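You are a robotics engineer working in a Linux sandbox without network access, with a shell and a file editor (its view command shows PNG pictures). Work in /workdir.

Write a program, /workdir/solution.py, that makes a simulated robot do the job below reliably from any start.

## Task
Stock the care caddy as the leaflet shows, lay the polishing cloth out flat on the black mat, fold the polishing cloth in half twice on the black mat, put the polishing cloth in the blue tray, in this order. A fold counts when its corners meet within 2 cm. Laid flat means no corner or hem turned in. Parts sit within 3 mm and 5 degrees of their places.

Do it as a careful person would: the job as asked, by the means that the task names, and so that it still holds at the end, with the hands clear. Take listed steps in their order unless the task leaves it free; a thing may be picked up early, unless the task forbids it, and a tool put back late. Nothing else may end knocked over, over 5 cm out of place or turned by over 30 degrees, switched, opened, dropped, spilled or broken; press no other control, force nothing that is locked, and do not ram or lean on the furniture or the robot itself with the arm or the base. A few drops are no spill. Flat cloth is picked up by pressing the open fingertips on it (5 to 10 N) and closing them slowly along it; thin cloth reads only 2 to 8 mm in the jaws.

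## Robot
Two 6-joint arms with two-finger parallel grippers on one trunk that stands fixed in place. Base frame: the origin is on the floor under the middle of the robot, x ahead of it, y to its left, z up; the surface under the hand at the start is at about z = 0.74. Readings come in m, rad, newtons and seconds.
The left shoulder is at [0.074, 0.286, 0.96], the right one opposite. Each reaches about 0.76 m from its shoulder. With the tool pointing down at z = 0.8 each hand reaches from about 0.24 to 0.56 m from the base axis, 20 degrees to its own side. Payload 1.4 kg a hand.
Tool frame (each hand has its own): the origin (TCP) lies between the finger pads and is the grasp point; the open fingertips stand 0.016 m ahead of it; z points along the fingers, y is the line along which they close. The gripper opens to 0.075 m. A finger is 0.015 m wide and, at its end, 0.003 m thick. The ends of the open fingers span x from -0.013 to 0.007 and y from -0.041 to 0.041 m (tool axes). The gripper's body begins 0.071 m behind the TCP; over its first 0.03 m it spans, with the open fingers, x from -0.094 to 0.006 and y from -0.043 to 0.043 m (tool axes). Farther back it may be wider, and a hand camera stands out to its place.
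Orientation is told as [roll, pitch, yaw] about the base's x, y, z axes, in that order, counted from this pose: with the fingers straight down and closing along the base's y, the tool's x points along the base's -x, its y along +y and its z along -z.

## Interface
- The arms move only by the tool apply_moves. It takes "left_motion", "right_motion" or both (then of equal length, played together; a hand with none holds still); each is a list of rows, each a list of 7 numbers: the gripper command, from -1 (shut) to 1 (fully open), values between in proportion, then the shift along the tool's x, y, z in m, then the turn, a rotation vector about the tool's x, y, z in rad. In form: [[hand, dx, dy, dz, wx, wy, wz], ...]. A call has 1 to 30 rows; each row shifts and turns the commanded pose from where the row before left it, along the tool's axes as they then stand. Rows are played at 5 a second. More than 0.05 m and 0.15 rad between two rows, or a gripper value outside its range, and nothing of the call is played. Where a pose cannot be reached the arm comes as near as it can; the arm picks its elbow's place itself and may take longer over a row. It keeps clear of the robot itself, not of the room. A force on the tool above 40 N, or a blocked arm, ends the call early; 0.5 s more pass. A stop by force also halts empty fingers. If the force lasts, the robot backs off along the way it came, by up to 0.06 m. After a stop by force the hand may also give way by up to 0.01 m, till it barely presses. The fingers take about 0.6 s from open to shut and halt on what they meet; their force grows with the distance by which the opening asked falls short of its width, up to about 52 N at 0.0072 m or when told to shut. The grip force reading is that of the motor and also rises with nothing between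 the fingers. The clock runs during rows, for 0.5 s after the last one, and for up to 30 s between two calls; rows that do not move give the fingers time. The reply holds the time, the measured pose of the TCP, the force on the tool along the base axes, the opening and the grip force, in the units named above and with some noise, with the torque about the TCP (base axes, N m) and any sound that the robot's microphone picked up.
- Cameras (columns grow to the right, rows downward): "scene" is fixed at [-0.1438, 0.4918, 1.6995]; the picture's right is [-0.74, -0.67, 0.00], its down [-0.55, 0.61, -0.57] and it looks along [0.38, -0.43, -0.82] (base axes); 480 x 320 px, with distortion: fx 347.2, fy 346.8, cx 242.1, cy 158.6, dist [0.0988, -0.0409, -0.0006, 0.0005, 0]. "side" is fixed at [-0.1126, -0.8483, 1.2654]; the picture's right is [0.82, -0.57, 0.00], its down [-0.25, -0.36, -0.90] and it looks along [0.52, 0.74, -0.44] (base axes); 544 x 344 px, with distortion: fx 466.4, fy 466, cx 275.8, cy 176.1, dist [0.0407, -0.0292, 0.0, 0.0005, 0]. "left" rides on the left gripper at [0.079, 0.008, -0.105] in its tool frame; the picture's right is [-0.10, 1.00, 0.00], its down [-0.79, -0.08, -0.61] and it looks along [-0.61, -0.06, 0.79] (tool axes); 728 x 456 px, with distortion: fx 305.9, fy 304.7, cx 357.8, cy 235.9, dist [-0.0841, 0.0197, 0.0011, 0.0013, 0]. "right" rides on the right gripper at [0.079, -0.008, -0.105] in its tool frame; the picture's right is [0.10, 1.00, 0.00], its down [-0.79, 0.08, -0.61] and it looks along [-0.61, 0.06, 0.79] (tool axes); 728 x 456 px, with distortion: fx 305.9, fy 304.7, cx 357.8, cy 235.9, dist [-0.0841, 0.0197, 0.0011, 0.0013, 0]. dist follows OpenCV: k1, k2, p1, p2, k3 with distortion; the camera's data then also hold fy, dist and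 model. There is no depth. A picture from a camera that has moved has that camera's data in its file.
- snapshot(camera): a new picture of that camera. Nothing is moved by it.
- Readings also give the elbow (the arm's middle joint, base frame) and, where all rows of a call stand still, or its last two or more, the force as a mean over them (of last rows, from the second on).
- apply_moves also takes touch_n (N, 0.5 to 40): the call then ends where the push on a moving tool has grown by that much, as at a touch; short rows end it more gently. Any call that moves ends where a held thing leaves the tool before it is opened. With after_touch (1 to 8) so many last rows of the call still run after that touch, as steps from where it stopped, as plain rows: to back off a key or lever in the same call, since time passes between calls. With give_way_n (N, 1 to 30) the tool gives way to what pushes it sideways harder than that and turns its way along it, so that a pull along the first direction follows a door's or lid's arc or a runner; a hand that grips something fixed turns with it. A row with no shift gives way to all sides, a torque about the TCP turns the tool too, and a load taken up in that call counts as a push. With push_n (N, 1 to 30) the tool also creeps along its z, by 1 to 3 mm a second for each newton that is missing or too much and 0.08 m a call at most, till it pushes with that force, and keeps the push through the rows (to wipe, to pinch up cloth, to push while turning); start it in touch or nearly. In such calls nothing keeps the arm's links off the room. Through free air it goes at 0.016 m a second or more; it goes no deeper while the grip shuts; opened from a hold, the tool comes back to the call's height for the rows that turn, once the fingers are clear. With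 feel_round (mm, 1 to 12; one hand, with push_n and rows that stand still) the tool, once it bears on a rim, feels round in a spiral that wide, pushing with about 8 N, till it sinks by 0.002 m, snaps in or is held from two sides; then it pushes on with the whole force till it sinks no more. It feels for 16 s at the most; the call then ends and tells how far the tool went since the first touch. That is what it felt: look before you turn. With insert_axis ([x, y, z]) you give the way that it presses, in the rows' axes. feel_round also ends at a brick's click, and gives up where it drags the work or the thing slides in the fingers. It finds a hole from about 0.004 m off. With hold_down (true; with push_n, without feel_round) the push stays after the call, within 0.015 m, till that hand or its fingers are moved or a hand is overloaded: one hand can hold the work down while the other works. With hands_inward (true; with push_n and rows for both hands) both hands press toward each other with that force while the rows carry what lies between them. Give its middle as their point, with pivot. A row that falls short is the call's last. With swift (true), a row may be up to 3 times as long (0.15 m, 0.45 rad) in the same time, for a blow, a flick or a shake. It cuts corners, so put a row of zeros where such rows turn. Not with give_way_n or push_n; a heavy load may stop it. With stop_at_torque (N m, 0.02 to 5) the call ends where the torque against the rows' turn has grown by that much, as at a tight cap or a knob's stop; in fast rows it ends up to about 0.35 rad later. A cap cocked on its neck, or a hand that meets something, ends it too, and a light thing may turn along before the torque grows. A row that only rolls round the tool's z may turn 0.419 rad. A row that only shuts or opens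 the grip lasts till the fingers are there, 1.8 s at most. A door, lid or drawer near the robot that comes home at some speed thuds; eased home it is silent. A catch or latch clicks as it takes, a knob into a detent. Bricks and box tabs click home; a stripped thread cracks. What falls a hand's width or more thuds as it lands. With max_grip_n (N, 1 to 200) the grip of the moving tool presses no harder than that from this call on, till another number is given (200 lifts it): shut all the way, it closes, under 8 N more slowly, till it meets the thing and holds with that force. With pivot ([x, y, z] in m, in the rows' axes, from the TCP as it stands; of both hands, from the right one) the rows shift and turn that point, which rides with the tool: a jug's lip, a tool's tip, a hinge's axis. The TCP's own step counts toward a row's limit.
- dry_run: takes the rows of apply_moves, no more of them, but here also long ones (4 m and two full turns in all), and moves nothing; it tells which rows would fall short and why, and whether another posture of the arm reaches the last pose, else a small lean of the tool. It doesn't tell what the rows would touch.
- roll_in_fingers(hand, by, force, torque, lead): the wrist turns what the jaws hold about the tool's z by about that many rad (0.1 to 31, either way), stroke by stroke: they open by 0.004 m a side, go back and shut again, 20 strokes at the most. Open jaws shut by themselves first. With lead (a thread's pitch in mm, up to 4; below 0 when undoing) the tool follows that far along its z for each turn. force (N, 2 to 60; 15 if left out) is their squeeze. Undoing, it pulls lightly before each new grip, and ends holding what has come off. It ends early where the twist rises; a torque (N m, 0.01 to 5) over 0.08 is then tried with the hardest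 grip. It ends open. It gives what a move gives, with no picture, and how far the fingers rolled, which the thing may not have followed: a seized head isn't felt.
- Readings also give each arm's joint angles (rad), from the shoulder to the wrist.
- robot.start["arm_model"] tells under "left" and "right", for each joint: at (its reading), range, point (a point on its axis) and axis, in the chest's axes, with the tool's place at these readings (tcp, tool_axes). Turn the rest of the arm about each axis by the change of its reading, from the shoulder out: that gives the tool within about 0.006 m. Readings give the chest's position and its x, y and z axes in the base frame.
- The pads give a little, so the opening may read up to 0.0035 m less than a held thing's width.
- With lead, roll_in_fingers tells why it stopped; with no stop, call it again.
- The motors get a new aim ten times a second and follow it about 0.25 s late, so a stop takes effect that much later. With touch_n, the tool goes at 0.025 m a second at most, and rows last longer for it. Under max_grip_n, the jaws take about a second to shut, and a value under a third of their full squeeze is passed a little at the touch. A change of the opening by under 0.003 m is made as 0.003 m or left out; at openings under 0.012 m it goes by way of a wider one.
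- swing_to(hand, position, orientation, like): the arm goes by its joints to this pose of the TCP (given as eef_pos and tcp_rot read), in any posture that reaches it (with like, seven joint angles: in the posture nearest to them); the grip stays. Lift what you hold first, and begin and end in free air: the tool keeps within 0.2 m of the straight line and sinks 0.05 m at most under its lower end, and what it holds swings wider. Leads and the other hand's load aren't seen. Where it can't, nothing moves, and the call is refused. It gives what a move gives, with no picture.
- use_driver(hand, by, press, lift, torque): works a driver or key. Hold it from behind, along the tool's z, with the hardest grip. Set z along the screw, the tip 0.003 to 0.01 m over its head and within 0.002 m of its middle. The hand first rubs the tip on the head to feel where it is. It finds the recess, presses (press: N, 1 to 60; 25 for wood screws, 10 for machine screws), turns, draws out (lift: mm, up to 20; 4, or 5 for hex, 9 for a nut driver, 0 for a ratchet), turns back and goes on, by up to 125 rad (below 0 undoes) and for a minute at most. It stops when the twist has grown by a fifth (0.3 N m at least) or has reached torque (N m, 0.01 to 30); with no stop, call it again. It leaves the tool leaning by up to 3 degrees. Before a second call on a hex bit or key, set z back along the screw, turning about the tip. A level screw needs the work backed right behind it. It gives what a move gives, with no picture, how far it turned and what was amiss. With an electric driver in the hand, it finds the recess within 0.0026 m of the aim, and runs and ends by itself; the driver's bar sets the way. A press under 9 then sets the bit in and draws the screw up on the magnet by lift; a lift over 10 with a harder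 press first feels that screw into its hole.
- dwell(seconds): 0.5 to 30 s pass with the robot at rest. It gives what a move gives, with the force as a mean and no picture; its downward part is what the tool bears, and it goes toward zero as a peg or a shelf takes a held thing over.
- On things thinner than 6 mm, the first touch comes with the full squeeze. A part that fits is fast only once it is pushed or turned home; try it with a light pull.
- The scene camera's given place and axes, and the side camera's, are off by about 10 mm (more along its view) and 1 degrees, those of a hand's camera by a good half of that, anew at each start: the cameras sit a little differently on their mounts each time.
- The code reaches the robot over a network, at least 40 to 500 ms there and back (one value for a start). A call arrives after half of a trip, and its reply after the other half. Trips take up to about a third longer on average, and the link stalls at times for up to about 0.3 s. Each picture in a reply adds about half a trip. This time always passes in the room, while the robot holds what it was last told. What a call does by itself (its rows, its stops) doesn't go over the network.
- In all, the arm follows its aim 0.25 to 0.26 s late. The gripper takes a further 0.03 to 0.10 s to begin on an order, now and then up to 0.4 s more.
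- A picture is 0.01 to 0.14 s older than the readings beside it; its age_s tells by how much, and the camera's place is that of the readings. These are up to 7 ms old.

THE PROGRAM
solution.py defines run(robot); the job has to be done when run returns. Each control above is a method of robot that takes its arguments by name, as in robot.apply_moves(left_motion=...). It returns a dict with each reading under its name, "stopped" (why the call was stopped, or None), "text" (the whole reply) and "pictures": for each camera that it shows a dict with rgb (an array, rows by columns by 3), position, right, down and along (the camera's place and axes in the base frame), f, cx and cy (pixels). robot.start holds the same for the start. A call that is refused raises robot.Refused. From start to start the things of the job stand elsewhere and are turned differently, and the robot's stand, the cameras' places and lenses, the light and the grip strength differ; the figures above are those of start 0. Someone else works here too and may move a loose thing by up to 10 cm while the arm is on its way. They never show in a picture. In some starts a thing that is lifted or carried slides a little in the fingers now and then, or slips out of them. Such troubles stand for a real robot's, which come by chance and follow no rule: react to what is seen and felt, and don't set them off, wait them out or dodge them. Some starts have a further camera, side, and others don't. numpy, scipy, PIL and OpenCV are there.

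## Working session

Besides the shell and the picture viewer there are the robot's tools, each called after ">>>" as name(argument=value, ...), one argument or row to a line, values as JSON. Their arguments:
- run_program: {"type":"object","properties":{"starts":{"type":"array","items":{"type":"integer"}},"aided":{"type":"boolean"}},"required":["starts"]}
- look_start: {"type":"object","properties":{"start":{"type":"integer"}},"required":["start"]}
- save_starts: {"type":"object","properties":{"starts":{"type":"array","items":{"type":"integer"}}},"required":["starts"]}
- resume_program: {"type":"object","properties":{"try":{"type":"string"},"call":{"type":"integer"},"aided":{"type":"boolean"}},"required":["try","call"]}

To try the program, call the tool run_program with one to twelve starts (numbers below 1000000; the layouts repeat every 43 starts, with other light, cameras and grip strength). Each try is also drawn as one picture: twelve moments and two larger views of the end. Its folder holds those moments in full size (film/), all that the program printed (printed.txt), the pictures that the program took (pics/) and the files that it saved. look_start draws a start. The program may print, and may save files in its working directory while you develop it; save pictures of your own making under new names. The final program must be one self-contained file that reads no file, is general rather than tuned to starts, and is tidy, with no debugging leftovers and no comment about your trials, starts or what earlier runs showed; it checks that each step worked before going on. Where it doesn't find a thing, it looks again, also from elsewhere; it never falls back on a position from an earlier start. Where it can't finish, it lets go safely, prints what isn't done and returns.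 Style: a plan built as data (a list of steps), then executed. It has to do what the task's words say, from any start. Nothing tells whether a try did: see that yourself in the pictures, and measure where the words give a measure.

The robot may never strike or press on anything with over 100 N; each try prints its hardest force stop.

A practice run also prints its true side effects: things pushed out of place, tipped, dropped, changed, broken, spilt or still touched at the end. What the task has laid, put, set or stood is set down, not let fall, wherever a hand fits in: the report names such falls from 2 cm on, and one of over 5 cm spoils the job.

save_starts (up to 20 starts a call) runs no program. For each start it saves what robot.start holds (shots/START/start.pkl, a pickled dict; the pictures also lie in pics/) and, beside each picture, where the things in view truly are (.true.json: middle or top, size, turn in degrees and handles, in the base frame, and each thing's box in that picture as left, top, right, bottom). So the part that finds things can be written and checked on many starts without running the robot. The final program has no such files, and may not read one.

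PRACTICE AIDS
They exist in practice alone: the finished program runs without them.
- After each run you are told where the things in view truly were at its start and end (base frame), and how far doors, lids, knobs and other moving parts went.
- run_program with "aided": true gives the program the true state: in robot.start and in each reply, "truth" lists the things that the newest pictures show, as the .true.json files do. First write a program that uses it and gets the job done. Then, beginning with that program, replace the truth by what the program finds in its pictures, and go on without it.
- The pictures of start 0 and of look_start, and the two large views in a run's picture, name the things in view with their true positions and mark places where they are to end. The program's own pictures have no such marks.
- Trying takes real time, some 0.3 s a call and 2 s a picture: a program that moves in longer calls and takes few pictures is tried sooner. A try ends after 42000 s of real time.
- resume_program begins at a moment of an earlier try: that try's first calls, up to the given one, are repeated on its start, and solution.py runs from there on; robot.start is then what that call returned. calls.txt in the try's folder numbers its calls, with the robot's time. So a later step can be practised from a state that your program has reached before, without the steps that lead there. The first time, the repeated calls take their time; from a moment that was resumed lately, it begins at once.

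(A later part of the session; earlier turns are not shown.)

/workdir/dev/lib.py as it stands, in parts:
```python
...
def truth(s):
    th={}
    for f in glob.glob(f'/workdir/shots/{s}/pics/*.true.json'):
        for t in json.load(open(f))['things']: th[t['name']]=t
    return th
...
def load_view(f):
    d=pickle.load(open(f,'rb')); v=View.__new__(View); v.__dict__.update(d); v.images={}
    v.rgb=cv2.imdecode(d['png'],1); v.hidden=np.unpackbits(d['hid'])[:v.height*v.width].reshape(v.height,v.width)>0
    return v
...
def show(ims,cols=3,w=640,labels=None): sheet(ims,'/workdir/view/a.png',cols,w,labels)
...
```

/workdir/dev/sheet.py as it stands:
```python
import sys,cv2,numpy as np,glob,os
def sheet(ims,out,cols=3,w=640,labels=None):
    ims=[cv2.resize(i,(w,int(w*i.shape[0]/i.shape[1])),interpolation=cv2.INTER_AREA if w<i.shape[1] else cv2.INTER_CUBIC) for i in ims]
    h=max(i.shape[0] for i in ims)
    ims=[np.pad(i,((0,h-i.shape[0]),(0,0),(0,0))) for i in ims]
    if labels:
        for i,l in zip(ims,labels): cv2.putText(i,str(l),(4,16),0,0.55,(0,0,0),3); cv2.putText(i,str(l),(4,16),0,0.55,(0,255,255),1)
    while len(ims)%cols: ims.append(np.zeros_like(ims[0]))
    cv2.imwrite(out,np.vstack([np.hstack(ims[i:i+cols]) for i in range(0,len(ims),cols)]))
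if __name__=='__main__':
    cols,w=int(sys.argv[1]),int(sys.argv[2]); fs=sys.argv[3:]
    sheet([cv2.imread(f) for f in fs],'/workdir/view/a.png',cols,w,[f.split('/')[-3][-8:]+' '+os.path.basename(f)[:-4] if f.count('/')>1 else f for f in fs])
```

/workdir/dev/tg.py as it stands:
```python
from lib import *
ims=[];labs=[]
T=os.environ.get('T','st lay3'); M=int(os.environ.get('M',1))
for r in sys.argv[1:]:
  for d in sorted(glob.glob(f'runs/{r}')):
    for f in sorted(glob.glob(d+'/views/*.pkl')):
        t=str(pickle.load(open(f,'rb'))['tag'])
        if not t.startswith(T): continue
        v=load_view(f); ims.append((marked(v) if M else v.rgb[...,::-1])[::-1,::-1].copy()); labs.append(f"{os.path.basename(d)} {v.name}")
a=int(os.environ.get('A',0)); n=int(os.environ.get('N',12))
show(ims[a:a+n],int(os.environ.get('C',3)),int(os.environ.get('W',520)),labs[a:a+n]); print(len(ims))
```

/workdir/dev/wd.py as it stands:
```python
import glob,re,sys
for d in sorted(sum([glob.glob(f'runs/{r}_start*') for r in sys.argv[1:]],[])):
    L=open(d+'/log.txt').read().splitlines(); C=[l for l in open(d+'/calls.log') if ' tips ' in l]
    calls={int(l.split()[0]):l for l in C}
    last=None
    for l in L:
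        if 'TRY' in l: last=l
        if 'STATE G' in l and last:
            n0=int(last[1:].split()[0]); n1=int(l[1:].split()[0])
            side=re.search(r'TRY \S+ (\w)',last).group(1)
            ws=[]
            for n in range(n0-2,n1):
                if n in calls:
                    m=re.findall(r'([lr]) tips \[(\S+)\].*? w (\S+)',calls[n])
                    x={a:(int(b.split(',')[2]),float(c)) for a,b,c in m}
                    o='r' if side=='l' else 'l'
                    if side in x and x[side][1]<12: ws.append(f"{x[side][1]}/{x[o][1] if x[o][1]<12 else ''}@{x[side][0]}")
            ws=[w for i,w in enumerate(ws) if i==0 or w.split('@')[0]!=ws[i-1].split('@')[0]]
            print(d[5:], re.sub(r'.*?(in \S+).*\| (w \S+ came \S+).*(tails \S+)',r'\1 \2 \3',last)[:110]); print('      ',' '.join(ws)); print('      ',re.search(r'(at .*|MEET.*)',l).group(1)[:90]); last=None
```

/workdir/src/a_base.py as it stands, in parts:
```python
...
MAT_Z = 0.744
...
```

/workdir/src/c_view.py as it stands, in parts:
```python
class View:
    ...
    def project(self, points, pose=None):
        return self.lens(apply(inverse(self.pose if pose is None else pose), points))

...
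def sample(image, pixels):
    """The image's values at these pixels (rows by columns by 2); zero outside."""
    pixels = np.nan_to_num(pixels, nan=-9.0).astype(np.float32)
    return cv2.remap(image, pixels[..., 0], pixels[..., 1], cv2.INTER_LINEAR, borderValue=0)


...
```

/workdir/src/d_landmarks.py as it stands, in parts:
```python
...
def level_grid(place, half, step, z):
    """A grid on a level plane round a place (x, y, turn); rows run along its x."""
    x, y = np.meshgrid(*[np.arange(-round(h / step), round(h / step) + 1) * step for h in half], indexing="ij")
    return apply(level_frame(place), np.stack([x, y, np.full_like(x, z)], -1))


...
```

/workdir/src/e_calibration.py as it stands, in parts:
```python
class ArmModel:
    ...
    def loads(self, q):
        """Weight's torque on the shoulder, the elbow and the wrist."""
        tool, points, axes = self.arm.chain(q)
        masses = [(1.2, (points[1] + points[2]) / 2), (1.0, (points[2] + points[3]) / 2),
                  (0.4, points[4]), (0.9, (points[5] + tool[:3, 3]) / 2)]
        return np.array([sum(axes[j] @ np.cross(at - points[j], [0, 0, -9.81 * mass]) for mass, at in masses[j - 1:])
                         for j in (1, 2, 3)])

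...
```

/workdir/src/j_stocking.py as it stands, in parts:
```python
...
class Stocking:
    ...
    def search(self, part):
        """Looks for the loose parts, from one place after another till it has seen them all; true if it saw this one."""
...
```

>>> resume_program(
  try="168_start248",
  call=134,
  aided=true,
)

```text
start 248: the program ran to its end; ended at 336 s after 105 calls; force stops 0; side effects: none; picture: runs/172_start248/film.png
truly, at the start (base frame, m): floor oil bottle middle [0.376, -0.426, 0.79], turned -166.0 degrees; beeswax jar middle [0.276, -0.441, 0.76], turned 175.0 degrees; felt buffer middle [0.195, -0.436, 0.764], turned -21.0 degrees; light stain pot middle [0.315, -0.267, 0.763], turned 128.0 degrees; dark stain pot middle [0.219, -0.336, 0.763], turned 97.0 degrees; polishing cloth middle [0.537, 0.375, 0.76], its own corners [[0.484, 0.345, 0.741], [0.537, 0.248, 0.741], [0.473, 0.335, 0.766], [0.591, 0.465, 0.741]], 22% lying open; black mat top [0.353, 0.03, 0.744], turned -90.0 degrees; tray top [0.315, 0.39, 0.744], turned -88.0 degrees; care caddy middle [0.423, -0.295, 0.753], turned -90.0 degrees; leaflet middle [0.662, -0.139, 0.873], turned -91.0 degrees; blue tray middle [0.315, 0.39, 0.75], turned -88.0 degrees
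truly, at the end (base frame, m): floor oil bottle middle [0.376, -0.426, 0.79], turned -166.0 degrees; beeswax jar middle [0.276, -0.441, 0.76], turned 175.0 degrees; felt buffer middle [0.195, -0.436, 0.764], turned -21.0 degrees; light stain pot middle [0.315, -0.267, 0.763], turned 128.0 degrees; dark stain pot middle [0.219, -0.336, 0.763], turned 97.0 degrees; polishing cloth middle [0.378, -0.023, 0.755], its own corners [[0.332, -0.117, 0.752], [0.324, -0.12, 0.746], [0.385, -0.138, 0.751], [0.516, 0.039, 0.751]], 33% lying open; black mat top [0.353, 0.03, 0.744], turned -90.0 degrees; tray top [0.315, 0.39, 0.744], turned -88.0 degrees; blue tray middle [0.315, 0.39, 0.75], turned -88.0 degrees; care caddy middle [0.423, -0.295, 0.753], turned -90.0 degrees; leaflet middle [0.662, -0.139, 0.873], turned -91.0 degrees
```

```bash
cd /workdir; cat runs/172_start248/log.txt | tail -40; python3 dev/wd.py 172;  T='' N=20 C=4 W=470 ./py dev/tg.py '172_*'
```

```text
[137 t195.7 r8] STATE Fr open 0.51 area 0.0429 sides [146,293,146,291] fill 0.966 dent 1 yaw 0 box [150,296] mat 1 MEET {21:9,30:12} z [1,1,9,8] xy [[49,159],[68,-127],[67,-132],[56,151]]
[140 t200.1 r18]    near [6,7,3] edge -6 ends 300 [7,300,0] hand [100,194,157]
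[146 t207.7 r76]    pinch {'right': 2.9} W 0.038
[150 t213.4 r138]    far -4 middles [-1]
[152 t215.7 r164]    stand deep -7 aside 22 z 71 F [0.7 1.6 6. ]
[157 t220.9 r229] TRY NF l lean 2 W 54 in 17 F 7 tilt -2,-7 slid [1,-1] | w 9.6 came [[15,15],[17,20]] | spans [279,276] tails [[-113,136],[-116,123]]
[166 t236.1 r346] STATE Gr open 0.29 area 0.0223 sides [156,121,126,177] fill 0.807 dent 33 yaw -6 box [158,174] mat 1 at [[-21,-20,7],[-23,-20,10],[32,19,7],[12,22,4]] MAX 67 xy 67
[168 t240.1 r354]    fold at -11
[180 t259.1 r447] STATE Gr open 0.3 area 0.0235 sides [142,166,161,158] fill 0.802 dent 24 yaw -8 box [160,183] mat 1 at [[-22,-20,8],[-25,-20,8],[35,22,7],[13,20,7]] MAX 73 xy 73
[181 t259.1 r452]   act drape 6.41 ['0+']
[189 t272.4 r517]    pinch {'left': 0.0} W 0.028
[190 t273.6 r526]    note apply_moves {} {'stopped': 'stopped in row 3 (left hand): the held thing left the tool; the commanded pose is now the measured one', 'stopped in row 3 (left hand)': 'the held thing left the tool; the commanded pose is now the measured one'}
[199 t283.2 r593]    pinch {'left': 0.0} W 0.028
[209 t294.0 r681]    pinch {'left': 7.6} W 0.034
[219 t305.6 r787]    pinch {'left': 0.0} W 0.024
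[220 t306.9 r800]    note apply_moves {} {'stopped': 'stopped in row 3 (left hand): the held thing left the tool; the commanded pose is now the measured one', 'stopped in row 3 (left hand)': 'the held thing left the tool; the commanded pose is now the measured one'}
[230 t317.9 r882]    note apply_moves {} {'stopped': 'stopped in row 5 (left hand): the held thing left the tool; the commanded pose is now the measured one', 'stopped in row 5 (left hand)': 'the held thing left the tool; the commanded pose is now the measured one'}
[231 t319.1 r896]    pinch {'left': 3.0} W 0.045
[239 t335.7 r1028] STATE Sr open 0.33 area 0.0257 
[239 t335.7 r1028] END
172_start248 in 17 w 9.6 came [[15,15],[17,20]] tails [[-113,136],[-116,123]]
       9.6/2.9@7 9.5/2.9@19 2.9/2.9@168 2.9/2.7@14
       at 1 at [[-21,-20,7],[-23,-20,10],[32,19,7],[12,22,4]] MAX 67 xy 67
19
```

View /workdir/view/a.png

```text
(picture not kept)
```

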